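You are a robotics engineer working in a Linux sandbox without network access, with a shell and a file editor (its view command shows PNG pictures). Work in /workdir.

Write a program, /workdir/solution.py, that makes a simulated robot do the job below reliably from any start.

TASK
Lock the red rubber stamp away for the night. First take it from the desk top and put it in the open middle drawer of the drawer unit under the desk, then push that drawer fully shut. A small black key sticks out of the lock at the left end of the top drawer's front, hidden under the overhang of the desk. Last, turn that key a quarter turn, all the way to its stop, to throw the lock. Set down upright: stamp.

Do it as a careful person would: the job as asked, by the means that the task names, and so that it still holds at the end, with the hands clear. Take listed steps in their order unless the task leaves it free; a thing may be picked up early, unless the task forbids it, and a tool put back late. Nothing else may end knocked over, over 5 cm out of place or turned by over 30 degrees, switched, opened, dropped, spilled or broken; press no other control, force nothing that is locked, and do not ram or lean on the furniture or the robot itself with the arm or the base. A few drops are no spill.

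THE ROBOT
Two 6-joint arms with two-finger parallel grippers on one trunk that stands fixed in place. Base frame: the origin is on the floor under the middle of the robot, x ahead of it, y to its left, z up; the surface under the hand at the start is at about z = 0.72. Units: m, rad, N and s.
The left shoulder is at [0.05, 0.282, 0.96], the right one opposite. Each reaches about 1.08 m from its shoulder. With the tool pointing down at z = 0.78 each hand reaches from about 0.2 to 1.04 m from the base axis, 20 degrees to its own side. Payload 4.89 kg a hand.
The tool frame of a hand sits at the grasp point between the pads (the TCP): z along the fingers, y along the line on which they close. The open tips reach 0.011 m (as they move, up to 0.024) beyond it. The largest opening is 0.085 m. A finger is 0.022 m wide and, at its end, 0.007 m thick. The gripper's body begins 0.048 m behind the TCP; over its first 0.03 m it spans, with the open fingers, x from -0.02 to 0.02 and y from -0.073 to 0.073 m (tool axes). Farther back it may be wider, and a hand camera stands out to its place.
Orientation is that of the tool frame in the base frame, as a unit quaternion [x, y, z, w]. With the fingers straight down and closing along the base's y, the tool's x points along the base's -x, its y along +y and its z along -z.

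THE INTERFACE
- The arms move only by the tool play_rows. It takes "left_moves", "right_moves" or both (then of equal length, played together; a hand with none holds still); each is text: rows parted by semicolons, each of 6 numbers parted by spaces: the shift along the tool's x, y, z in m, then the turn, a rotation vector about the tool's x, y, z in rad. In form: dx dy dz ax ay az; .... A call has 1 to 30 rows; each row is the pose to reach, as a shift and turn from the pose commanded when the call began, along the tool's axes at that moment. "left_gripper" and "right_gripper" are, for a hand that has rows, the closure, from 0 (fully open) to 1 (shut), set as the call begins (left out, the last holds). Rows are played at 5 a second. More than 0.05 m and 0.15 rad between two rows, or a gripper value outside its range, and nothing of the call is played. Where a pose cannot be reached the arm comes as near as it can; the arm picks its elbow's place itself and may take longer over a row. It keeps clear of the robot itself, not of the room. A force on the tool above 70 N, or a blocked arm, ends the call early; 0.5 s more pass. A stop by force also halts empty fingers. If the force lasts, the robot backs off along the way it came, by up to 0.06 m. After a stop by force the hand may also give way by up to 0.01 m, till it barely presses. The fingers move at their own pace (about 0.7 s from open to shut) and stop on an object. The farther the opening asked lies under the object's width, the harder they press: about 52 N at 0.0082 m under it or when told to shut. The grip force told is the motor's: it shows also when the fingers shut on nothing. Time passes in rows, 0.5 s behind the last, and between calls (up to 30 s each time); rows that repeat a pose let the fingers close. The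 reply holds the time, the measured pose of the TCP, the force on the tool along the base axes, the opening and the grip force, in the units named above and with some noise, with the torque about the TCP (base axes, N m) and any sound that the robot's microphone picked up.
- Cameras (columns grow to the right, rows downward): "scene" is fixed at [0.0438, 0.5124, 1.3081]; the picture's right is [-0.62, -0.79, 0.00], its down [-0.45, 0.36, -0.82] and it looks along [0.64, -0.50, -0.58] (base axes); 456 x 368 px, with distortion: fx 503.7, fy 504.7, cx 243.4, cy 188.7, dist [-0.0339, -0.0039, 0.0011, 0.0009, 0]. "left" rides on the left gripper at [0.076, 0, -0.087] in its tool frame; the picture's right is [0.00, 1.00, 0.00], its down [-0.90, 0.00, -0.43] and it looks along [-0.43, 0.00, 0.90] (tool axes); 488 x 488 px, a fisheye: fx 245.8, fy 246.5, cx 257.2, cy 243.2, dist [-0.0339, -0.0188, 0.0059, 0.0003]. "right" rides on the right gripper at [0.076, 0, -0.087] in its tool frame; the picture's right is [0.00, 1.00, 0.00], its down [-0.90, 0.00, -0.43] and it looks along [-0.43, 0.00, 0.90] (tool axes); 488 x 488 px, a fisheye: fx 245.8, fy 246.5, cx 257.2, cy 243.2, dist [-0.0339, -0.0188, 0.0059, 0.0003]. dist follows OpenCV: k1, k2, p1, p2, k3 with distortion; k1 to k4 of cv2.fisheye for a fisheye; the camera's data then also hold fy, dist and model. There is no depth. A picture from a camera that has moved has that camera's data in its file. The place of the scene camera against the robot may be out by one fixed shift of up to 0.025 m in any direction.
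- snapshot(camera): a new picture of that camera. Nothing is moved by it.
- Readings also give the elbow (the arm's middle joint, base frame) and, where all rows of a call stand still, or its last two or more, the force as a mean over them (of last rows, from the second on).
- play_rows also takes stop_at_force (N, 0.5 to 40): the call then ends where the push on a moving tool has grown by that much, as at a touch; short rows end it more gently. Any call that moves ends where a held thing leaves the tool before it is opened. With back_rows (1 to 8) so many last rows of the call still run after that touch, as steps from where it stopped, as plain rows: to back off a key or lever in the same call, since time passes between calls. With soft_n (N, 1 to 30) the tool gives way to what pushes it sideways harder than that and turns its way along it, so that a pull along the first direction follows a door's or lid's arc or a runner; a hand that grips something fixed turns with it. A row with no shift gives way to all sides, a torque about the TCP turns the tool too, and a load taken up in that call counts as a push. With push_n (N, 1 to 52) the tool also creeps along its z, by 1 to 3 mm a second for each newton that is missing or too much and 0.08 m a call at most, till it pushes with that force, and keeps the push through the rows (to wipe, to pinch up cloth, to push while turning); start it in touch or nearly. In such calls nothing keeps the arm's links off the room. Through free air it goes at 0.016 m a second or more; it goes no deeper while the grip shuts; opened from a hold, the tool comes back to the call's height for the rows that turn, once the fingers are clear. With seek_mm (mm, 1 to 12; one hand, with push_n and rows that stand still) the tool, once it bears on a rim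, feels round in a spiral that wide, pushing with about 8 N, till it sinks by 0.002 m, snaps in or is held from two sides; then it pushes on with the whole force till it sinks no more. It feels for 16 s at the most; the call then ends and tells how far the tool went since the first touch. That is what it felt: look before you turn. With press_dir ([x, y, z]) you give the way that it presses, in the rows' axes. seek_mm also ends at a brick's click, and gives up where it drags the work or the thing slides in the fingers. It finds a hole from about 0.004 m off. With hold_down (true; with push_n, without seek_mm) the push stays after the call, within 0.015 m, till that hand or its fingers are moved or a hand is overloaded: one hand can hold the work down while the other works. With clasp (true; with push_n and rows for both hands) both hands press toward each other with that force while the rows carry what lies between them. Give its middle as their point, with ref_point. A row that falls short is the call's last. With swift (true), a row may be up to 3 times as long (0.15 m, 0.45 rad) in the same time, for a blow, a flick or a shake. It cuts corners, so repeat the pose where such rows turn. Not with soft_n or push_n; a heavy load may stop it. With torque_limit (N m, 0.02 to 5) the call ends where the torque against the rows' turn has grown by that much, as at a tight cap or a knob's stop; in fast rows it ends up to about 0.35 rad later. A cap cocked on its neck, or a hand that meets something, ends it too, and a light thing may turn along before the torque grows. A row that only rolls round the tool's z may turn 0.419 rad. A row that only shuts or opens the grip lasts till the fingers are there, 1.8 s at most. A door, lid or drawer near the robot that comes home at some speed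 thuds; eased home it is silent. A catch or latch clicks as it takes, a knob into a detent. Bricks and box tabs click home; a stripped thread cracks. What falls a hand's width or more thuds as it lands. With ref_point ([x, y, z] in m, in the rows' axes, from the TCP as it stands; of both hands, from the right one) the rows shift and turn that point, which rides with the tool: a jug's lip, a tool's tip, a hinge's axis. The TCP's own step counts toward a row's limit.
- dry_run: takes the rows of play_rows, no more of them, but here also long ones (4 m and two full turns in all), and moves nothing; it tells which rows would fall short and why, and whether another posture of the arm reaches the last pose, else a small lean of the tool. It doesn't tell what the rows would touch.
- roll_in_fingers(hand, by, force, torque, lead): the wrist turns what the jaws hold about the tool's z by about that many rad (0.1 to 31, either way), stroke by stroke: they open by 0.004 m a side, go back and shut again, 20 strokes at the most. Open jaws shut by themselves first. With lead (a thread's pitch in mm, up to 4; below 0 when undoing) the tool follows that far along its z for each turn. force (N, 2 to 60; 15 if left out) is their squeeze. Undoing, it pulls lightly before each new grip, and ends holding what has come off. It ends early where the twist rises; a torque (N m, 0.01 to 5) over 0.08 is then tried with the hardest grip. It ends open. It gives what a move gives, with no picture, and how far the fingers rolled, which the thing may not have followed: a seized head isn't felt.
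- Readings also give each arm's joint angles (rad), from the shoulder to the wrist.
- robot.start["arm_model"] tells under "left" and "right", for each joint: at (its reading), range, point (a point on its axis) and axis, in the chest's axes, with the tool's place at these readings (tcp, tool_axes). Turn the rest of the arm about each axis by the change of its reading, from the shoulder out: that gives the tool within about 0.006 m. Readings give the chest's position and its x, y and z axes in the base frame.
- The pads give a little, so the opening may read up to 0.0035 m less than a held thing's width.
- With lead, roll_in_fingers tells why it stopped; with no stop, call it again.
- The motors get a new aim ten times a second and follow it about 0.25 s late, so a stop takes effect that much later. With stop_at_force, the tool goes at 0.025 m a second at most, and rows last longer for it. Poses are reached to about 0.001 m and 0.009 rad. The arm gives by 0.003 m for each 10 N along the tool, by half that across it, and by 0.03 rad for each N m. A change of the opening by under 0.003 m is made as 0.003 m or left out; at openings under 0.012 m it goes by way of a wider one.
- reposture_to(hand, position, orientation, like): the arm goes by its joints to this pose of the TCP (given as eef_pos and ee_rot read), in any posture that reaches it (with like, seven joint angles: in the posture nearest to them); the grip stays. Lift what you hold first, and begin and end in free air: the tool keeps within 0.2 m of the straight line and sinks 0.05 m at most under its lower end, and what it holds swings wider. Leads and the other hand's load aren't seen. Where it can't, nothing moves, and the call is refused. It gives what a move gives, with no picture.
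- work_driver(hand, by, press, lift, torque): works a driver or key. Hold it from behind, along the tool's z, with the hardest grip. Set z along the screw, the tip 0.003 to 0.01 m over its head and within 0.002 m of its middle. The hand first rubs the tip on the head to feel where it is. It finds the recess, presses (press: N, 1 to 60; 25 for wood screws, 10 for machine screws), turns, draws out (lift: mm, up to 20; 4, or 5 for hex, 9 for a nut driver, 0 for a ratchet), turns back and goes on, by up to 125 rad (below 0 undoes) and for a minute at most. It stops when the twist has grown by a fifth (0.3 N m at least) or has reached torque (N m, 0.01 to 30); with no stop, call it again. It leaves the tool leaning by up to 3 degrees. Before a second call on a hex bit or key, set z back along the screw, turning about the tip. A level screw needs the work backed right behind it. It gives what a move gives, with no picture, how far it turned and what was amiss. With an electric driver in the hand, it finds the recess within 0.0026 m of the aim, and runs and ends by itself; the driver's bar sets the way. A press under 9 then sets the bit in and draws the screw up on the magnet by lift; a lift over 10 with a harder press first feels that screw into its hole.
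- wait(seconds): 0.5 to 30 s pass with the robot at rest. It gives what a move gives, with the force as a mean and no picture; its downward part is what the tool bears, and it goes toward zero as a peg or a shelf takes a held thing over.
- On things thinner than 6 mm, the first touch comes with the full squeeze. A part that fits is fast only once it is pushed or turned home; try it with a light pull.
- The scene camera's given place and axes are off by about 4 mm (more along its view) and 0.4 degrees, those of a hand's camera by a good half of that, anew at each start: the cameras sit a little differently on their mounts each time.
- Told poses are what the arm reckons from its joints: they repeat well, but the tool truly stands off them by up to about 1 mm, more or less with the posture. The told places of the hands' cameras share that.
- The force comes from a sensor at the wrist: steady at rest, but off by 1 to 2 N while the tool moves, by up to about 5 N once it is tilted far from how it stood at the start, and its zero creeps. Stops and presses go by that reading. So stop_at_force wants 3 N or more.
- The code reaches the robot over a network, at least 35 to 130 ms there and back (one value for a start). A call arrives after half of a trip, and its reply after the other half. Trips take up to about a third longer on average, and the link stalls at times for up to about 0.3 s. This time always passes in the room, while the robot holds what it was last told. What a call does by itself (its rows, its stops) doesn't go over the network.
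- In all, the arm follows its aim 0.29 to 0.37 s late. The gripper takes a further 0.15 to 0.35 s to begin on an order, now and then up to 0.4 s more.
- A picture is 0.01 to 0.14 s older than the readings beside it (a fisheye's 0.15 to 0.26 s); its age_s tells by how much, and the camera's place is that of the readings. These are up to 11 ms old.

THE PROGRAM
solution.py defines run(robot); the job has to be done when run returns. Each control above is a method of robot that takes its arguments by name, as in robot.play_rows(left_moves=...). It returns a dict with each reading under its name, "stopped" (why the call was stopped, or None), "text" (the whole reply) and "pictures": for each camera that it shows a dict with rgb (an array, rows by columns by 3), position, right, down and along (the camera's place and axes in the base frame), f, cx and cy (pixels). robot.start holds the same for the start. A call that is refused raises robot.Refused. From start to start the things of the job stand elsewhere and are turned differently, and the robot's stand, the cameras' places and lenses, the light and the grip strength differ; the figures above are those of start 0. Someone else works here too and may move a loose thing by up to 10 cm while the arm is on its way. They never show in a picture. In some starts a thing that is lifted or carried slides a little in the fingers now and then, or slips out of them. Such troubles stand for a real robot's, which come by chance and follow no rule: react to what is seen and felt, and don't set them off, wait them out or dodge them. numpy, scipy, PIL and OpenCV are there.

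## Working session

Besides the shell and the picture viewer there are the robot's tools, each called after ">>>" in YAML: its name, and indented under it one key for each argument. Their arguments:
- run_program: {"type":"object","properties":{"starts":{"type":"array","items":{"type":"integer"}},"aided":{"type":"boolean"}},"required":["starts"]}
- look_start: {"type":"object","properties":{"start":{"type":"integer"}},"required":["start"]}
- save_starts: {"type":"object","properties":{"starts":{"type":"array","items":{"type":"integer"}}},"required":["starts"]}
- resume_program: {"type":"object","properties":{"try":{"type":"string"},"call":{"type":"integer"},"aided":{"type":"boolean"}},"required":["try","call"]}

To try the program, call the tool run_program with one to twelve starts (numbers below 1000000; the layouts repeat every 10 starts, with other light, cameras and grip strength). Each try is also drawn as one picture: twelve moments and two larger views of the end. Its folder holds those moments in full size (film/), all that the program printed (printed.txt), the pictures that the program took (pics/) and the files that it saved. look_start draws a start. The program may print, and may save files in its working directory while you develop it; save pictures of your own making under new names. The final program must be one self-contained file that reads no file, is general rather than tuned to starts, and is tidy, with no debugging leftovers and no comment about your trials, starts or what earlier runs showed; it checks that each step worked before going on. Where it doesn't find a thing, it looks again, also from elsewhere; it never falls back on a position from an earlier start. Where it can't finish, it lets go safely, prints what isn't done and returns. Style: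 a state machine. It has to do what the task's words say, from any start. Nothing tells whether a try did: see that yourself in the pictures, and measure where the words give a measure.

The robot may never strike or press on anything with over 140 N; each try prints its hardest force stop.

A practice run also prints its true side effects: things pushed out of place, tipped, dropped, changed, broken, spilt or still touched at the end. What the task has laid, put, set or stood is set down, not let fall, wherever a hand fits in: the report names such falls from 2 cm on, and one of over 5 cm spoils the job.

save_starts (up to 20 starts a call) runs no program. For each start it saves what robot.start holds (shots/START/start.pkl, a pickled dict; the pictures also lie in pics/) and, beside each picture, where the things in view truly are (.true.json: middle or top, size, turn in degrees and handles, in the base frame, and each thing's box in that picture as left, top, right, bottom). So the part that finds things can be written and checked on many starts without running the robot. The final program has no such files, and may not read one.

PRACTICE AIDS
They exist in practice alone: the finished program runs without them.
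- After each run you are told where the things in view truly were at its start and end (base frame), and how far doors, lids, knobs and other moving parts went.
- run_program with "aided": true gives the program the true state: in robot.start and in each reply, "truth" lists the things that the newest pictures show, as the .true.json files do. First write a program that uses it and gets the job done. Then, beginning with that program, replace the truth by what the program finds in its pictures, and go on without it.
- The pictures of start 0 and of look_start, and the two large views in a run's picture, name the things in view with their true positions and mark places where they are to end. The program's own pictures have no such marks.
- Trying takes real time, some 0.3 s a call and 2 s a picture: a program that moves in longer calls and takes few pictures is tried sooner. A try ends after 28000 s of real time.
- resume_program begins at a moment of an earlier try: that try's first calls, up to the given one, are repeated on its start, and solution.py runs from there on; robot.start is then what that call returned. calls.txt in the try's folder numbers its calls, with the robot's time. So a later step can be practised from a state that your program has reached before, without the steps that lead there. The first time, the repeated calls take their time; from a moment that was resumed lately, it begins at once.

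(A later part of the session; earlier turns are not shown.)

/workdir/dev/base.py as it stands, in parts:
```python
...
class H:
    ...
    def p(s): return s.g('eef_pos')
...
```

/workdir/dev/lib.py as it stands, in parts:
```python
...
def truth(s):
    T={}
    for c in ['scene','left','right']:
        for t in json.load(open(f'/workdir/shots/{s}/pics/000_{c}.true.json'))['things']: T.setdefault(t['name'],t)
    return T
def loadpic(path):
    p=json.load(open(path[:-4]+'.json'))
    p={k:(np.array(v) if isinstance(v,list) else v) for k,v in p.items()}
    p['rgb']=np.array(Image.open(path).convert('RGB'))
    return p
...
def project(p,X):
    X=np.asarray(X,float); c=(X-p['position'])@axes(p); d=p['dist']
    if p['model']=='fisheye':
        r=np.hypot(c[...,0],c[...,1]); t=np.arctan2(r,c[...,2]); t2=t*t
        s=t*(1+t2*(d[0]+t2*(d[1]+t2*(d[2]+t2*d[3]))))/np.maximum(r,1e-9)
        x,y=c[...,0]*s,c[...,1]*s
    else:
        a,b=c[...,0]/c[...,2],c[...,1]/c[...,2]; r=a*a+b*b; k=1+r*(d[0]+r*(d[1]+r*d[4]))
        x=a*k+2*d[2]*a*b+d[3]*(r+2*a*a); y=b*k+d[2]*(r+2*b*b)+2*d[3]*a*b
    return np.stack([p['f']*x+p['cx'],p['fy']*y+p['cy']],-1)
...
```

View /workdir/z.png

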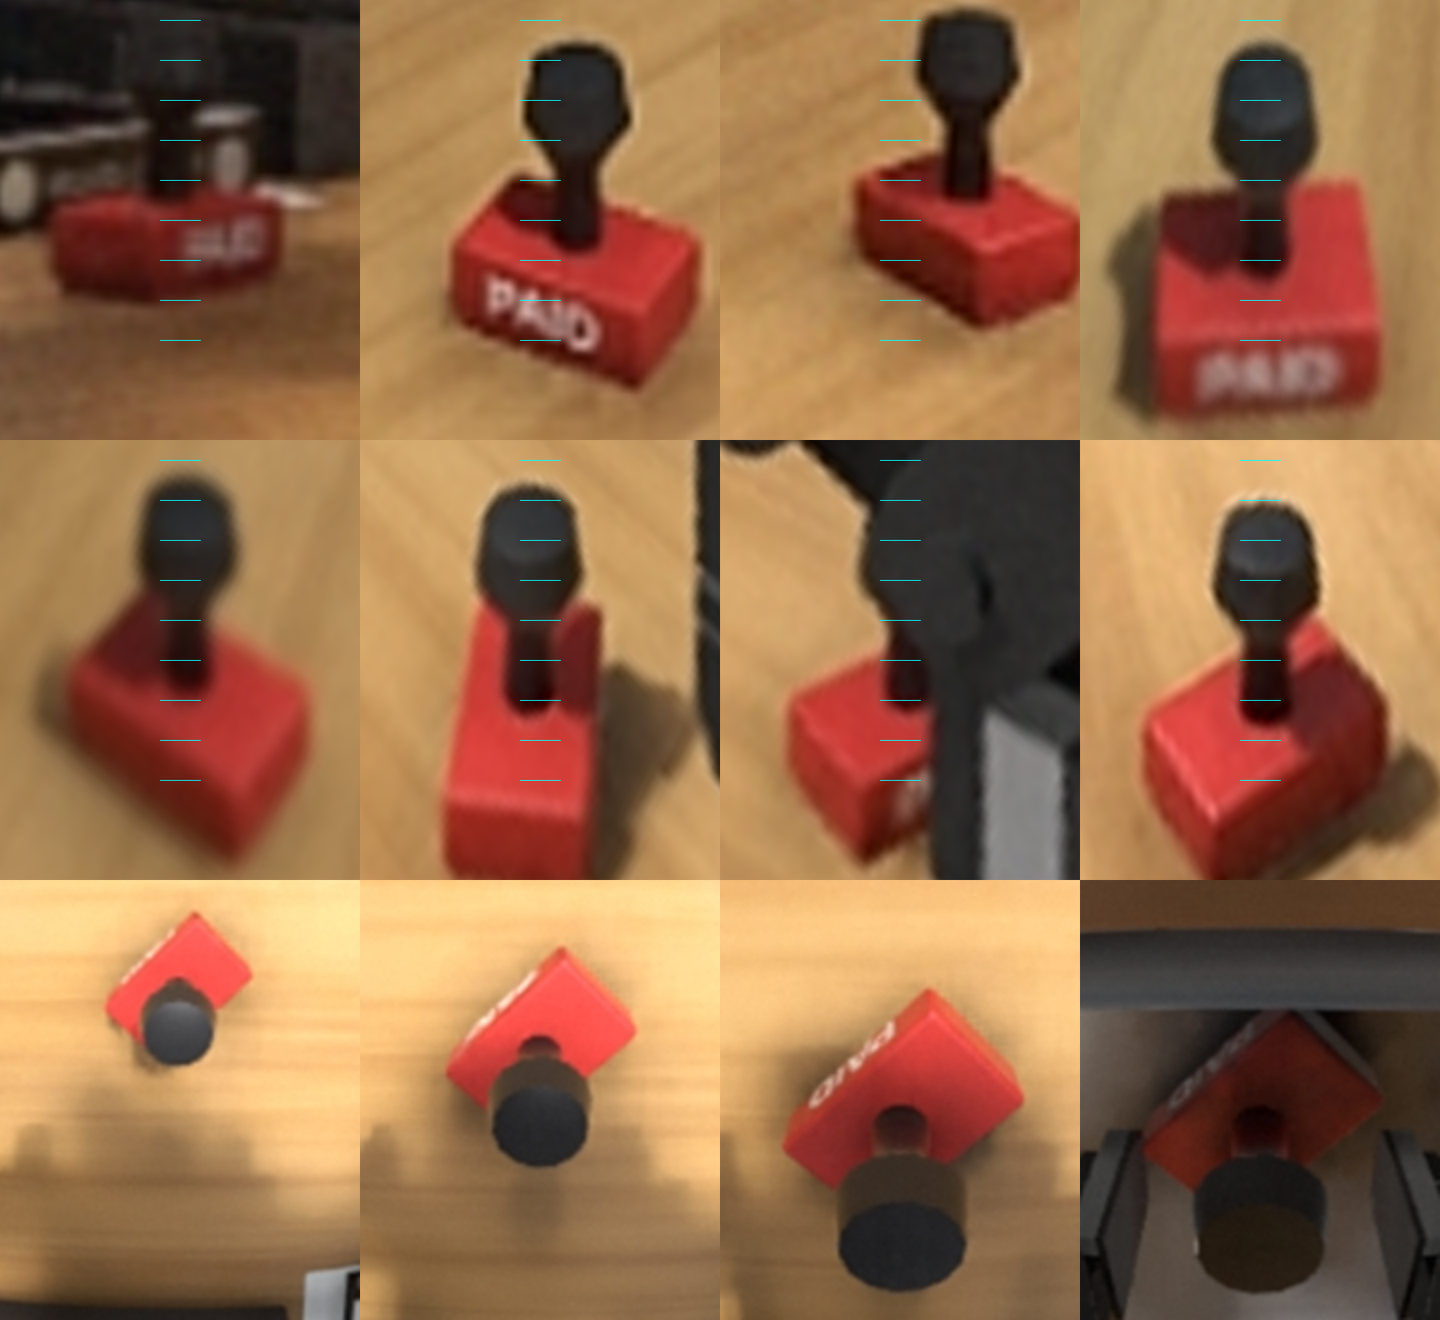

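```bash
cd /workdir/dev; cat > p1.py <<'E'
"""Put the red stamp in the open drawer, push the drawer shut and turn the key.

The left hand does the work and its camera does the looking.  Job is the state
machine: each of its states does one step, checks it and names the next state.
Lengths are in metres, angles in radians, and places in the robot's base frame.
"""
from collections import Counter, namedtuple

import cv2
import numpy as np
from scipy.optimize import minimize
from scipy.spatial.transform import Rotation

UP = np.array([0.0, 0.0, 1.0])

# Sizes of the furniture.  Where it stands is found in the pictures.
DESK_Z = 0.72
DRAWER_FLOOR_Z = 0.367
DRAWER_WALL_Z = 0.468
DRAWER_FRONT_Z = 0.483
DRAWER_HALF_WIDTH = 0.167
DRAWER_FRONT_THICKNESS = 0.018
DRAWER_TRAVEL = 0.36
KEY_LEFT, KEY_Z = 0.163, 0.517
KEY_BOW_NEAR, KEY_BOW_FAR = 0.034, 0.010
KEY_BOW_HALF_WIDTH, KEY_BOW_HALF_THICKNESS = 0.0115, 0.003
LOCK_RADIUS = 0.010

# Shape of the stamp, from the middle of its foot: the block, and (radius, height) up the handle.
BLOCK_HALF_LENGTH, BLOCK_HALF_WIDTH, BLOCK_TOP = 0.027, 0.017, 0.023
HANDLE_PROFILE = ((0.006, BLOCK_TOP), (0.006, 0.043), (0.0138, 0.055), (0.0115, 0.067))


# ---------------------------------------------------------------- geometry

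def turn(axis, angle):
    """The matrix of a turn about a base axis, given as 'x', 'y' or 'z'."""
    return Rotation.from_euler(axis, angle).as_matrix()


def tool_axes(yaw=0.0, pitch=0.0, roll=0.0):
    """Tool orientation.  At pitch 0 the fingers point down, at a right angle along the yaw."""
    return turn('z', yaw) @ turn('y', np.pi - pitch) @ turn('z', roll)


def ramp(value, low, high):
    """0 at low, 1 at high and linear between."""
    return np.clip((value - low) / (high - low), 0.0, 1.0)


class Frame:
    """A level frame on the floor, with x into the desk and y to the left along it."""

    def __init__(self, origin=(0.0, 0.0), yaw=0.0):
        self.origin = np.array([origin[0], origin[1], 0.0])
        self.yaw = yaw
        self.axes = turn('z', yaw)

    def at(self, x, y, z):
        return self.origin + np.stack(np.broadcast_arrays(x, y, z), -1) @ self.axes.T

    def local(self, point):
        return (np.asarray(point) - self.origin) @ self.axes

    def shifted(self, x, y):
        return Frame(self.at(x, y, 0.0), self.yaw)


class View:
    """A picture of a hand's fisheye camera, with the lens model and colour maps."""

    def __init__(self, picture):
        self.position = np.array(picture['position'], float)
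        axes = np.array([picture['right'], picture['down'], picture['along']], float)
        self.axes = Rotation.from_matrix(axes.T).as_matrix()
        self.focal = np.array([picture['f'], picture['fy']], float)
        self.centre = np.array([picture['cx'], picture['cy']], float)
        self.lens = np.r_[np.array(picture['dist'], float)[3::-1], 1.0]
        self.rgb = cv2.GaussianBlur(np.asarray(picture['rgb'], np.float32), (0, 0), 0.6)
        red, green, blue = cv2.split(self.rgb)
        self.light = self.rgb.max(axis=2)
        self.warmth = np.log((red + 8) / (blue + 8))
        hue = (green - blue) / np.maximum(red - blue, 1)
        self.red = (ramp((red - green) / (red + 6), 0.34, 0.48) * ramp(hue, 0.34, 0.20)
                    * ramp(hue, -0.40, -0.25))

    def project(self, points):
        seen = (np.asarray(points) - self.position) @ self.axes
        side = np.maximum(np.hypot(seen[..., 0], seen[..., 1]), 1e-9)
        angle = np.arctan2(side, seen[..., 2])
        scale = angle * np.polyval(self.lens, angle ** 2) / side
        return self.centre + self.focal * seen[..., :2] * scale[..., None]

    def on_level(self, pixel, z):
        """Where the ray of a pixel meets the height z, or None."""
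        offset = (np.asarray(pixel) - self.centre) / self.focal
        angle = radius = max(np.linalg.norm(offset), 1e-9)
        for _ in range(10):
            angle = radius / np.polyval(self.lens, angle ** 2)
        ray = self.axes @ np.r_[offset / radius * np.sin(angle), np.cos(angle)]
        if ray[2] * (z - self.position[2]) <= 0:
            return None
        return self.position + ray * (z - self.position[2]) / ray[2]

    def sample(self, image, points):
        """The values of a map of this picture at a two-dimensional array of points."""
        pixels = self.project(points).astype(np.float32)
        return cv2.remap(image, pixels[..., 0], pixels[..., 1], cv2.INTER_LINEAR)


class Patch:
    """A square of a view round a point, in which outlines of convex bodies are drawn."""

    def __init__(self, view, point, radius, size=96):
        self.view, self.size = view, size
        half = view.focal[0] * np.arctan2(radius, np.linalg.norm(point - view.position)) * 1.15
        self.corner = view.project(point) - half
        self.zoom = size / (2 * half)

    def cut(self, image):
        shift = np.c_[np.eye(2) * self.zoom, -self.corner * self.zoom]
        return cv2.warpAffine(image, shift, (self.size, self.size))

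    def draw(self, *bodies):
        """How much of each pixel the bodies cover; each is given by its corners."""
        canvas = np.zeros((3 * self.size, 3 * self.size), np.uint8)
        for body in bodies:
            pixels = (self.view.project(body) - self.corner) * self.zoom * 3 + 1
            cv2.fillConvexPoly(canvas, cv2.convexHull(np.int32(pixels * 16)), 255, shift=4)
        return cv2.resize(canvas, (self.size, self.size), interpolation=cv2.INTER_AREA) / np.float32(255)


def climb(score, guess, steps, rounds=120):
    """The best values near a guess, and their score."""
    guess, steps = np.array(guess, float), np.array(steps, float)
    simplex = np.vstack([np.zeros(len(steps)), np.eye(len(steps))])
    best = minimize(lambda x: -score(guess + x * steps), simplex[0], method='Nelder-Mead',
                    options=dict(initial_simplex=simplex, maxfev=rounds, xatol=0.02, fatol=1e-4))
    return guess + best.x * steps, -best.fun


# ---------------------------------------------------------------- finding the furniture

def warmth_step(view, frame, xs, ys, z, along):
    """On a level grid: how much warmer the colour gets over each cell, along x (0) or y (1)."""
    warmth = view.sample(view.warmth, frame.at(xs[:, None], ys[None, :], z))
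    kernel = np.array([[-1, -1, -1, 0, 1, 1, 1]], np.float32) / 3
    return cv2.filter2D(warmth, -1, kernel if along else kernel.T)


def find_desk_edge(view):
    """A frame on the desk's front edge, where its grey band meets the wooden top, or None."""
    xs, ys = np.arange(0.05, 0.5, 0.0015), np.arange(-0.15, 0.35, 0.01)

    def edge_at(yaw):
        frame = Frame(view.position, yaw)
        step = np.clip(warmth_step(view, frame, xs, ys, DESK_Z, 0), -0.6, 0.6).mean(axis=1)
        return step.max(), yaw, xs[step.argmax()]

    _, yaw, _ = max(edge_at(yaw) for yaw in np.radians(np.arange(-20, 20.1, 1.0)))
    strength, yaw, x = max(edge_at(yaw + more) for more in np.radians(np.arange(-1, 1.1, 0.2)))
    return Frame(view.position, yaw).shifted(x, 0.0) if strength > 0.22 else None


def find_drawer(view, desk):
    """A frame on the middle of the open drawer's face, or None.

    The drawer is a grey box, with a wooden front before it and the wooden floor on both sides.
    """
    cell = 0.002
    xs, ys = np.arange(-0.32, 0.08, cell), np.arange(-0.6, 0.6, cell)
    half, length = round(DRAWER_HALF_WIDTH / cell), round(0.1 / cell)
    front = -np.clip(warmth_step(view, desk, xs, ys, DRAWER_FRONT_Z, 0), -0.7, 0.7)
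    front = cv2.blur(front, (2 * half - 9, 1))
    side = np.clip(warmth_step(view, desk, xs, ys, DRAWER_WALL_Z, 1), -0.7, 0.7)
    side = np.roll(cv2.blur(side, (1, length)), -length // 2 - 8, axis=0)
    left, right = np.roll(side, -half, axis=1), np.roll(-side, half, axis=1)
    score = (2 * front + left + right)[:-length - 8, half:-half]
    i, j = np.unravel_index(score.argmax(), score.shape)
    j += half
    if front[i, j] < 0.25 or left[i, j] + right[i, j] < 0.4:
        return None
    return desk.shifted(xs[i] - DRAWER_FRONT_THICKNESS, ys[j])


def clearance_map(view, frame, xs, ys, z):
    """On an even grid of a plain level surface: the distance to the nearest thing on it."""
    colour = np.log(view.sample(view.rgb, frame.at(xs[:, None], ys[None, :], z + 0.01)) + 8)
    colour -= np.median(colour, axis=(0, 1))
    shade = colour.mean(axis=2)
    tint = np.linalg.norm(colour - shade[..., None], axis=2)
    taken = cv2.morphologyEx(np.uint8((tint > 0.22) | (shade < -0.9)), cv2.MORPH_OPEN, np.ones((2, 2)))
    return cv2.distanceTransform(1 - taken, cv2.DIST_L2, 5) * (xs[1] - xs[0])


# ---------------------------------------------------------------- finding the stamp

def box(xs, ys, zs):
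    return np.array([[x, y, z] for x in xs for y in ys for z in zs])


def circle(radius, height):
    angles = np.linspace(0, 2 * np.pi, 14, endpoint=False)
    return np.c_[radius * np.cos(angles), radius * np.sin(angles), np.full(14, height)]


BLOCK = box((-BLOCK_HALF_LENGTH, BLOCK_HALF_LENGTH), (-BLOCK_HALF_WIDTH, BLOCK_HALF_WIDTH),
            (0.002, BLOCK_TOP))
STEM = np.vstack([circle(*ring) for ring in HANDLE_PROFILE[:2]])
KNOB = np.vstack([circle(*ring) for ring in HANDLE_PROFILE[1:]])


class Stamp(namedtuple('Stamp', 'foot axes fit')):
    """The stamp's pose: the middle of its foot, its axes, and how well that fits the picture."""

    def point(self, height):
        return self.foot + height * self.axes[:, 2]

    @property
    def tilt(self):
        return np.arccos(np.clip(self.axes[2, 2], -1, 1))


def stamp_scorer(view, middle):
    """A function that scores a pose of the stamp by its red block and black handle."""
    patch = Patch(view, middle, 0.07)
    red, light = patch.cut(view.red), patch.cut(view.light)
    level = np.percentile(light[red > 0.5], 70) if np.any(red > 0.5) else 255.0
    dark = ramp(light / level, 0.75, 0.5) * (1 - red)
    block_gain = red - (1 - red) * (1 - 0.8 * dark)
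    handle_gain = 0.5 * dark - (1 - dark) * (1 - 0.5 * red)

    def score(foot, axes):
        block = patch.draw(foot + BLOCK @ axes.T)
        handle = patch.draw(foot + STEM @ axes.T, foot + KNOB @ axes.T)
        if (view.position - foot) @ axes[:, 2] > BLOCK_TOP:
            block *= 1 - handle
        else:
            handle *= 1 - block
        gain = (block * block_gain).sum() + (handle * handle_gain).sum()
        return 2 * gain / (red.sum() + block.sum() + handle.sum() + 1)

    return score


RESTING = (np.eye(3), turn('x', np.pi / 2), turn('y', np.pi / 2))


def fit_resting_stamp(view, middle, level):
    """The best pose of a stamp that stands or lies on a level with its block near a point."""
    score = stamp_scorer(view, middle)

    def pose(resting, x, y, yaw):
        axes = turn('z', yaw) @ resting
        foot = np.array([x, y, 0.0]) - axes[:, 2] * BLOCK_TOP / 2
        foot[2] = level - min(0.0, (BLOCK @ axes.T)[:, 2].min())
        return foot, axes

    fits = []
    for resting in RESTING:
        def score_at(values):
            return score(*pose(resting, *values))
        guesses = [(middle[0], middle[1], yaw) for yaw in np.radians(np.arange(0, 360, 15))]
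        for guess in sorted(guesses, key=score_at)[-4:]:
            values, fit = climb(score_at, guess, (0.005, 0.005, 0.25), 90)
            fits.append(Stamp(*pose(resting, *values), fit))
    return max(fits, key=lambda stamp: stamp.fit)


def find_stamp(view, level, allowed):
    """The stamp on the given level, at a place that `allowed` accepts, or None."""
    mask = cv2.morphologyEx(np.uint8(view.red > 0.5), cv2.MORPH_CLOSE, np.ones((5, 5)))
    count, _, stats, centres = cv2.connectedComponentsWithStats(mask)
    found = []
    for area, centre in zip(stats[1:count, cv2.CC_STAT_AREA], centres[1:count]):
        middle = view.on_level(centre, level + BLOCK_TOP * 0.7)
        if middle is None or not allowed(middle):
            continue
        size = area * (np.linalg.norm(middle - view.position) / view.focal[0]) ** 2
        if 0.0004 < size < 0.004:
            found.append(fit_resting_stamp(view, middle, level))
    return max((stamp for stamp in found if stamp.fit > 0.45), key=lambda stamp: stamp.fit, default=None)
E
cat > t1.py <<'E'
import glob,sys,time,numpy as np
from lib import loadpic,truth
from p1 import *
np.set_printoptions(precision=1,suppress=True)
for s in range(1,13):
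    fs=sorted(glob.glob(f'../runs/006_start{s}/pics/*left.png')); T=truth(s); ins=T['inside of the pedestal middle drawer']['top']; f=ins[0]-.21; cy=ins[1]; st=T['paid stamp']
    o=f'{s:2d} '; t=time.time()
    for fn in fs[1:3]:
        v=View(loadpic(fn)); d=find_desk_edge(v); w=d and find_drawer(v,d)
        o+=f'| {d and round((d.origin[0]-f)*1e3)} {d and round(np.degrees(d.yaw),1)} {w and (w.origin[:2]-[f,cy])*1e3} '
    for fn in [fs[0],fs[1],fs[3]]:
        S=find_stamp(View(loadpic(fn)),.72,lambda p:p[0]>f+.15)
        o+='| '+(f'{(S.foot-st["centre"])[:2]*1e3} {np.degrees(S.tilt):.0f} {S.fit:.2f} ' if S else 'None ')
    S=find_stamp(View(loadpic(fs[-1])),.367,lambda p:abs(p[1]-cy)<.16)
    o+='| '+(f'{(S.foot[:2]-[f+.09,cy+.08])*1e3} {np.degrees(S.tilt):.0f} {S.fit:.2f} ' if S else 'None ')
    print(o,round(time.time()-t,1))
E
python3 t1.py
```

```text
 1 | 168 -0.2 [-0.3  0.2] | 170 -0.0 [ 4.  -1.7] | [-17.6  -4.2] 90 0.59 | [-34.7 -28.7] 90 0.48 | [ 2.8 -0. ] 0 0.74 | [ 1.3 -1.5] 0 0.66  1.2
 2 | 170 -0.0 [-2.3  3.3] | 174 0.2 [3.9 2.7] | [2.7 0.7] 0 0.65 | [ 6.3 17. ] 0 0.47 | [1.4 2.6] 0 0.83 | None  1.0
 3 | 167 0.2 [-0.6 -2. ] | 168 0.4 [ 2.  -1.6] | [-1.   1.8] 0 0.61 | [-3.8 -2.7] 0 0.71 | [ 1.6 -0.6] 0 0.78 | None  1.0
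 4 | 169 0.4 [-0.1 -1.6] | 169 0.2 [ 1.6 -4.7] | [ 0.3 -3.6] 0 0.70 | [-0.8 -1.3] 0 0.69 | [ 0.7 -2.2] 0 0.82 | [-2.6 -2.5] 0 0.72  1.4
 5 | 170 -0.0 [ 0.2 -0.9] | 172 -0.0 [ 3.8 -0.6] | [ 1.7 -1.7] 0 0.83 | [-4.9 18.4] 90 0.48 | [ 1.9 -0. ] 0 0.85 | [ 0.3 -1. ] 0 0.87  1.2
 6 | 168 -0.0 [-0.5  0.2] | 168 -0.0 [ 0.2 -4.6] | [-4.5 15.9] 90 0.63 | [-1.7 -2.6] 0 0.63 | [-0.4 -1.5] 0 0.83 | [ 0.3 -1.2] 0 0.80  1.3
 7 | 170 0.4 [-3.1 -1.2] | 172 0.4 [ 2.9 -2. ] | [-4.7  9.5] 90 0.60 | [ 0.6 -3.3] 0 0.53 | [ 1.1 -2.7] 0 0.84 | [-1.6 -1.6] 0 0.79  1.3
 8 | 170 0.2 [-1.2 -4.8] | 168 0.2 [0.6 1.3] | [-8.4 18.1] 90 0.76 | [-14.4  10.8] 90 0.65 | [1.6 0.2] 0 0.82 | [1.2 1.9] 0 0.83  1.3
 9 | 168 0.2 [-1.3  4.2] | 170 0.4 [2.9 3.1] | [2.7 2.6] 0 0.61 | None | [1.5 1.2] 0 0.85 | [-0.1  2.9] 0 0.70  1.0
10 | 167 0.4 [-4.2 -3.3] | 168 0.2 [ 0.1 -3.2] | [-2.2 -2.2] 0 0.58 | [-3.1 -5.3] 0 0.59 | [-0.1 -2.3] 0 0.80 | [-1.8 -2.4] 0 0.56  1.4
11 | 167 0.6 [-2.5 -3.8] | 168 0.6 [ 3.2 -3.8] | [ 2.7 -1.8] 0 0.61 | None | [ 0.8 -0.1] 0 0.78 | [-1.6 -1. ] 0 0.73  1.2
12 | 168 0.2 [-3.8  3. ] | 171 0.4 [1.8 2.7] | [2.5 1.3] 0 0.77 | [-6.  29.5] 90 0.46 | [2.2 2.2] 0 0.76 | [0.8 1.8] 0 0.79  1.2
```

```bash
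cd /workdir; ls; ls dev runs; cat dev/p1.py
```

```text
dev
m_left0.png
m_left1.png
m_right0.png
m_right1.png
m_scene0.png
m_scene1.png
pics
runs
shots
solution.py
start0
z.png
dev:
a.py
base.py
ex1.py
ex2.py
ex3.py
gr.py
kin.py
lib.py
mont.py
p1.py
t1.py

runs:
002_start8
003_start0
004_start0
005_start0
006_start1
006_start10
006_start11
006_start12
006_start2
006_start3
006_start4
006_start5
006_start6
006_start7
006_start8
006_start9
"""Put the red stamp in the open drawer, push the drawer shut and turn the key.

The left hand does the work and its camera does the looking.  Job is the state
machine: each of its states does one step, checks it and names the next state.
Lengths are in metres, angles in radians, and places in the robot's base frame.
"""
from collections import Counter, namedtuple

import cv2
import numpy as np
from scipy.optimize import minimize
from scipy.spatial.transform import Rotation

UP = np.array([0.0, 0.0, 1.0])

# Sizes of the furniture.  Where it stands is found in the pictures.
DESK_Z = 0.72
DRAWER_FLOOR_Z = 0.367
DRAWER_WALL_Z = 0.468
DRAWER_FRONT_Z = 0.483
DRAWER_HALF_WIDTH = 0.167
DRAWER_FRONT_THICKNESS = 0.018
DRAWER_TRAVEL = 0.36
KEY_LEFT, KEY_Z = 0.163, 0.517
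KEY_BOW_NEAR, KEY_BOW_FAR = 0.034, 0.010
KEY_BOW_HALF_WIDTH, KEY_BOW_HALF_THICKNESS = 0.0115, 0.003
LOCK_RADIUS = 0.010

# Shape of the stamp, from the middle of its foot: the block, and (radius, height) up the handle.
BLOCK_HALF_LENGTH, BLOCK_HALF_WIDTH, BLOCK_TOP = 0.027, 0.017, 0.023
HANDLE_PROFILE = ((0.006, BLOCK_TOP), (0.006, 0.043), (0.0138, 0.055), (0.0115, 0.067))


# ---------------------------------------------------------------- geometry

def turn(axis, angle):
    """The matrix of a turn about a base axis, given as 'x', 'y' or 'z'."""
    return Rotation.from_euler(axis, angle).as_matrix()


def tool_axes(yaw=0.0, pitch=0.0, roll=0.0):
    """Tool orientation.  At pitch 0 the fingers point down, at a right angle along the yaw."""
    return turn('z', yaw) @ turn('y', np.pi - pitch) @ turn('z', roll)


def ramp(value, low, high):
    """0 at low, 1 at high and linear between."""
    return np.clip((value - low) / (high - low), 0.0, 1.0)


class Frame:
    """A level frame on the floor, with x into the desk and y to the left along it."""

    def __init__(self, origin=(0.0, 0.0), yaw=0.0):
        self.origin = np.array([origin[0], origin[1], 0.0])
        self.yaw = yaw
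        self.axes = turn('z', yaw)

    def at(self, x, y, z):
        return self.origin + np.stack(np.broadcast_arrays(x, y, z), -1) @ self.axes.T

    def local(self, point):
        return (np.asarray(point) - self.origin) @ self.axes

    def shifted(self, x, y):
        return Frame(self.at(x, y, 0.0), self.yaw)


class View:
    """A picture of a hand's fisheye camera, with the lens model and colour maps."""

    def __init__(self, picture):
        self.position = np.array(picture['position'], float)
        axes = np.array([picture['right'], picture['down'], picture['along']], float)
        self.axes = Rotation.from_matrix(axes.T).as_matrix()
        self.focal = np.array([picture['f'], picture['fy']], float)
        self.centre = np.array([picture['cx'], picture['cy']], float)
        self.lens = np.r_[np.array(picture['dist'], float)[3::-1], 1.0]
        self.rgb = cv2.GaussianBlur(np.asarray(picture['rgb'], np.float32), (0, 0), 0.6)
        red, green, blue = cv2.split(self.rgb)
        self.light = self.rgb.max(axis=2)
        self.warmth = np.log((red + 8) / (blue + 8))
        hue = (green - blue) / np.maximum(red - blue, 1)
        self.red = (ramp((red - green) / (red + 6), 0.34, 0.48) * ramp(hue, 0.34, 0.20)
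                    * ramp(hue, -0.40, -0.25))

    def project(self, points):
        seen = (np.asarray(points) - self.position) @ self.axes
        side = np.maximum(np.hypot(seen[..., 0], seen[..., 1]), 1e-9)
        angle = np.arctan2(side, seen[..., 2])
        scale = angle * np.polyval(self.lens, angle ** 2) / side
        return self.centre + self.focal * seen[..., :2] * scale[..., None]

    def on_level(self, pixel, z):
        """Where the ray of a pixel meets the height z, or None."""
        offset = (np.asarray(pixel) - self.centre) / self.focal
        angle = radius = max(np.linalg.norm(offset), 1e-9)
        for _ in range(10):
            angle = radius / np.polyval(self.lens, angle ** 2)
        ray = self.axes @ np.r_[offset / radius * np.sin(angle), np.cos(angle)]
        if ray[2] * (z - self.position[2]) <= 0:
            return None
        return self.position + ray * (z - self.position[2]) / ray[2]

    def sample(self, image, points):
        """The values of a map of this picture at a two-dimensional array of points."""
        pixels = self.project(points).astype(np.float32)
        return cv2.remap(image, pixels[..., 0], pixels[..., 1], cv2.INTER_LINEAR)


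class Patch:
    """A square of a view round a point, in which outlines of convex bodies are drawn."""

    def __init__(self, view, point, radius, size=96):
        self.view, self.size = view, size
        half = view.focal[0] * np.arctan2(radius, np.linalg.norm(point - view.position)) * 1.15
        self.corner = view.project(point) - half
        self.zoom = size / (2 * half)

    def cut(self, image):
        shift = np.c_[np.eye(2) * self.zoom, -self.corner * self.zoom]
        return cv2.warpAffine(image, shift, (self.size, self.size))

    def draw(self, *bodies):
        """How much of each pixel the bodies cover; each is given by its corners."""
        canvas = np.zeros((3 * self.size, 3 * self.size), np.uint8)
        for body in bodies:
            pixels = (self.view.project(body) - self.corner) * self.zoom * 3 + 1
            cv2.fillConvexPoly(canvas, cv2.convexHull(np.int32(pixels * 16)), 255, shift=4)
        return cv2.resize(canvas, (self.size, self.size), interpolation=cv2.INTER_AREA) / np.float32(255)


def climb(score, guess, steps, rounds=120):
    """The best values near a guess, and their score."""
    guess, steps = np.array(guess, float), np.array(steps, float)
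    simplex = np.vstack([np.zeros(len(steps)), np.eye(len(steps))])
    best = minimize(lambda x: -score(guess + x * steps), simplex[0], method='Nelder-Mead',
                    options=dict(initial_simplex=simplex, maxfev=rounds, xatol=0.02, fatol=1e-4))
    return guess + best.x * steps, -best.fun


# ---------------------------------------------------------------- finding the furniture

def warmth_step(view, frame, xs, ys, z, along):
    """On a level grid: how much warmer the colour gets over each cell, along x (0) or y (1)."""
    warmth = view.sample(view.warmth, frame.at(xs[:, None], ys[None, :], z))
    kernel = np.array([[-1, -1, -1, 0, 1, 1, 1]], np.float32) / 3
    return cv2.filter2D(warmth, -1, kernel if along else kernel.T)


def find_desk_edge(view):
    """A frame on the desk's front edge, where its grey band meets the wooden top, or None."""
    xs, ys = np.arange(0.05, 0.5, 0.0015), np.arange(-0.15, 0.35, 0.01)

    def edge_at(yaw):
        frame = Frame(view.position, yaw)
        step = np.clip(warmth_step(view, frame, xs, ys, DESK_Z, 0), -0.6, 0.6).mean(axis=1)
        return step.max(), yaw, xs[step.argmax()]

    _, yaw, _ = max(edge_at(yaw) for yaw in np.radians(np.arange(-20, 20.1, 1.0)))
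    strength, yaw, x = max(edge_at(yaw + more) for more in np.radians(np.arange(-1, 1.1, 0.2)))
    return Frame(view.position, yaw).shifted(x, 0.0) if strength > 0.22 else None


def find_drawer(view, desk):
    """A frame on the middle of the open drawer's face, or None.

    The drawer is a grey box, with a wooden front before it and the wooden floor on both sides.
    """
    cell = 0.002
    xs, ys = np.arange(-0.32, 0.08, cell), np.arange(-0.6, 0.6, cell)
    half, length = round(DRAWER_HALF_WIDTH / cell), round(0.1 / cell)
    front = -np.clip(warmth_step(view, desk, xs, ys, DRAWER_FRONT_Z, 0), -0.7, 0.7)
    front = cv2.blur(front, (2 * half - 9, 1))
    side = np.clip(warmth_step(view, desk, xs, ys, DRAWER_WALL_Z, 1), -0.7, 0.7)
    side = np.roll(cv2.blur(side, (1, length)), -length // 2 - 8, axis=0)
    left, right = np.roll(side, -half, axis=1), np.roll(-side, half, axis=1)
    score = (2 * front + left + right)[:-length - 8, half:-half]
    i, j = np.unravel_index(score.argmax(), score.shape)
    j += half
    if front[i, j] < 0.25 or left[i, j] + right[i, j] < 0.4:
        return None
    return desk.shifted(xs[i] - DRAWER_FRONT_THICKNESS, ys[j])


def clearance_map(view, frame, xs, ys, z):
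    """On an even grid of a plain level surface: the distance to the nearest thing on it."""
    colour = np.log(view.sample(view.rgb, frame.at(xs[:, None], ys[None, :], z + 0.01)) + 8)
    colour -= np.median(colour, axis=(0, 1))
    shade = colour.mean(axis=2)
    tint = np.linalg.norm(colour - shade[..., None], axis=2)
    taken = cv2.morphologyEx(np.uint8((tint > 0.22) | (shade < -0.9)), cv2.MORPH_OPEN, np.ones((2, 2)))
    return cv2.distanceTransform(1 - taken, cv2.DIST_L2, 5) * (xs[1] - xs[0])


# ---------------------------------------------------------------- finding the stamp

def box(xs, ys, zs):
    return np.array([[x, y, z] for x in xs for y in ys for z in zs])


def circle(radius, height):
    angles = np.linspace(0, 2 * np.pi, 14, endpoint=False)
    return np.c_[radius * np.cos(angles), radius * np.sin(angles), np.full(14, height)]


BLOCK = box((-BLOCK_HALF_LENGTH, BLOCK_HALF_LENGTH), (-BLOCK_HALF_WIDTH, BLOCK_HALF_WIDTH),
            (0.002, BLOCK_TOP))
STEM = np.vstack([circle(*ring) for ring in HANDLE_PROFILE[:2]])
KNOB = np.vstack([circle(*ring) for ring in HANDLE_PROFILE[1:]])


class Stamp(namedtuple('Stamp', 'foot axes fit')):
    """The stamp's pose: the middle of its foot, its axes, and how well that fits the picture."""

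    def point(self, height):
        return self.foot + height * self.axes[:, 2]

    @property
    def tilt(self):
        return np.arccos(np.clip(self.axes[2, 2], -1, 1))


def stamp_scorer(view, middle):
    """A function that scores a pose of the stamp by its red block and black handle."""
    patch = Patch(view, middle, 0.07)
    red, light = patch.cut(view.red), patch.cut(view.light)
    level = np.percentile(light[red > 0.5], 70) if np.any(red > 0.5) else 255.0
    dark = ramp(light / level, 0.75, 0.5) * (1 - red)
    block_gain = red - (1 - red) * (1 - 0.8 * dark)
    handle_gain = 0.5 * dark - (1 - dark) * (1 - 0.5 * red)

    def score(foot, axes):
        block = patch.draw(foot + BLOCK @ axes.T)
        handle = patch.draw(foot + STEM @ axes.T, foot + KNOB @ axes.T)
        if (view.position - foot) @ axes[:, 2] > BLOCK_TOP:
            block *= 1 - handle
        else:
            handle *= 1 - block
        gain = (block * block_gain).sum() + (handle * handle_gain).sum()
        return 2 * gain / (red.sum() + block.sum() + handle.sum() + 1)

    return score


RESTING = (np.eye(3), turn('x', np.pi / 2), turn('y', np.pi / 2))


def fit_resting_stamp(view, middle, level):
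    """The best pose of a stamp that stands or lies on a level with its block near a point."""
    score = stamp_scorer(view, middle)

    def pose(resting, x, y, yaw):
        axes = turn('z', yaw) @ resting
        foot = np.array([x, y, 0.0]) - axes[:, 2] * BLOCK_TOP / 2
        foot[2] = level - min(0.0, (BLOCK @ axes.T)[:, 2].min())
        return foot, axes

    fits = []
    for resting in RESTING:
        def score_at(values):
            return score(*pose(resting, *values))
        guesses = [(middle[0], middle[1], yaw) for yaw in np.radians(np.arange(0, 360, 15))]
        for guess in sorted(guesses, key=score_at)[-4:]:
            values, fit = climb(score_at, guess, (0.005, 0.005, 0.25), 90)
            fits.append(Stamp(*pose(resting, *values), fit))
    return max(fits, key=lambda stamp: stamp.fit)


def find_stamp(view, level, allowed):
    """The stamp on the given level, at a place that `allowed` accepts, or None."""
    mask = cv2.morphologyEx(np.uint8(view.red > 0.5), cv2.MORPH_CLOSE, np.ones((5, 5)))
    count, _, stats, centres = cv2.connectedComponentsWithStats(mask)
    found = []
    for area, centre in zip(stats[1:count, cv2.CC_STAT_AREA], centres[1:count]):
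        middle = view.on_level(centre, level + BLOCK_TOP * 0.7)
        if middle is None or not allowed(middle):
            continue
        size = area * (np.linalg.norm(middle - view.position) / view.focal[0]) ** 2
        if 0.0004 < size < 0.004:
            found.append(fit_resting_stamp(view, middle, level))
    return max((stamp for stamp in found if stamp.fit > 0.45), key=lambda stamp: stamp.fit, default=None)
```

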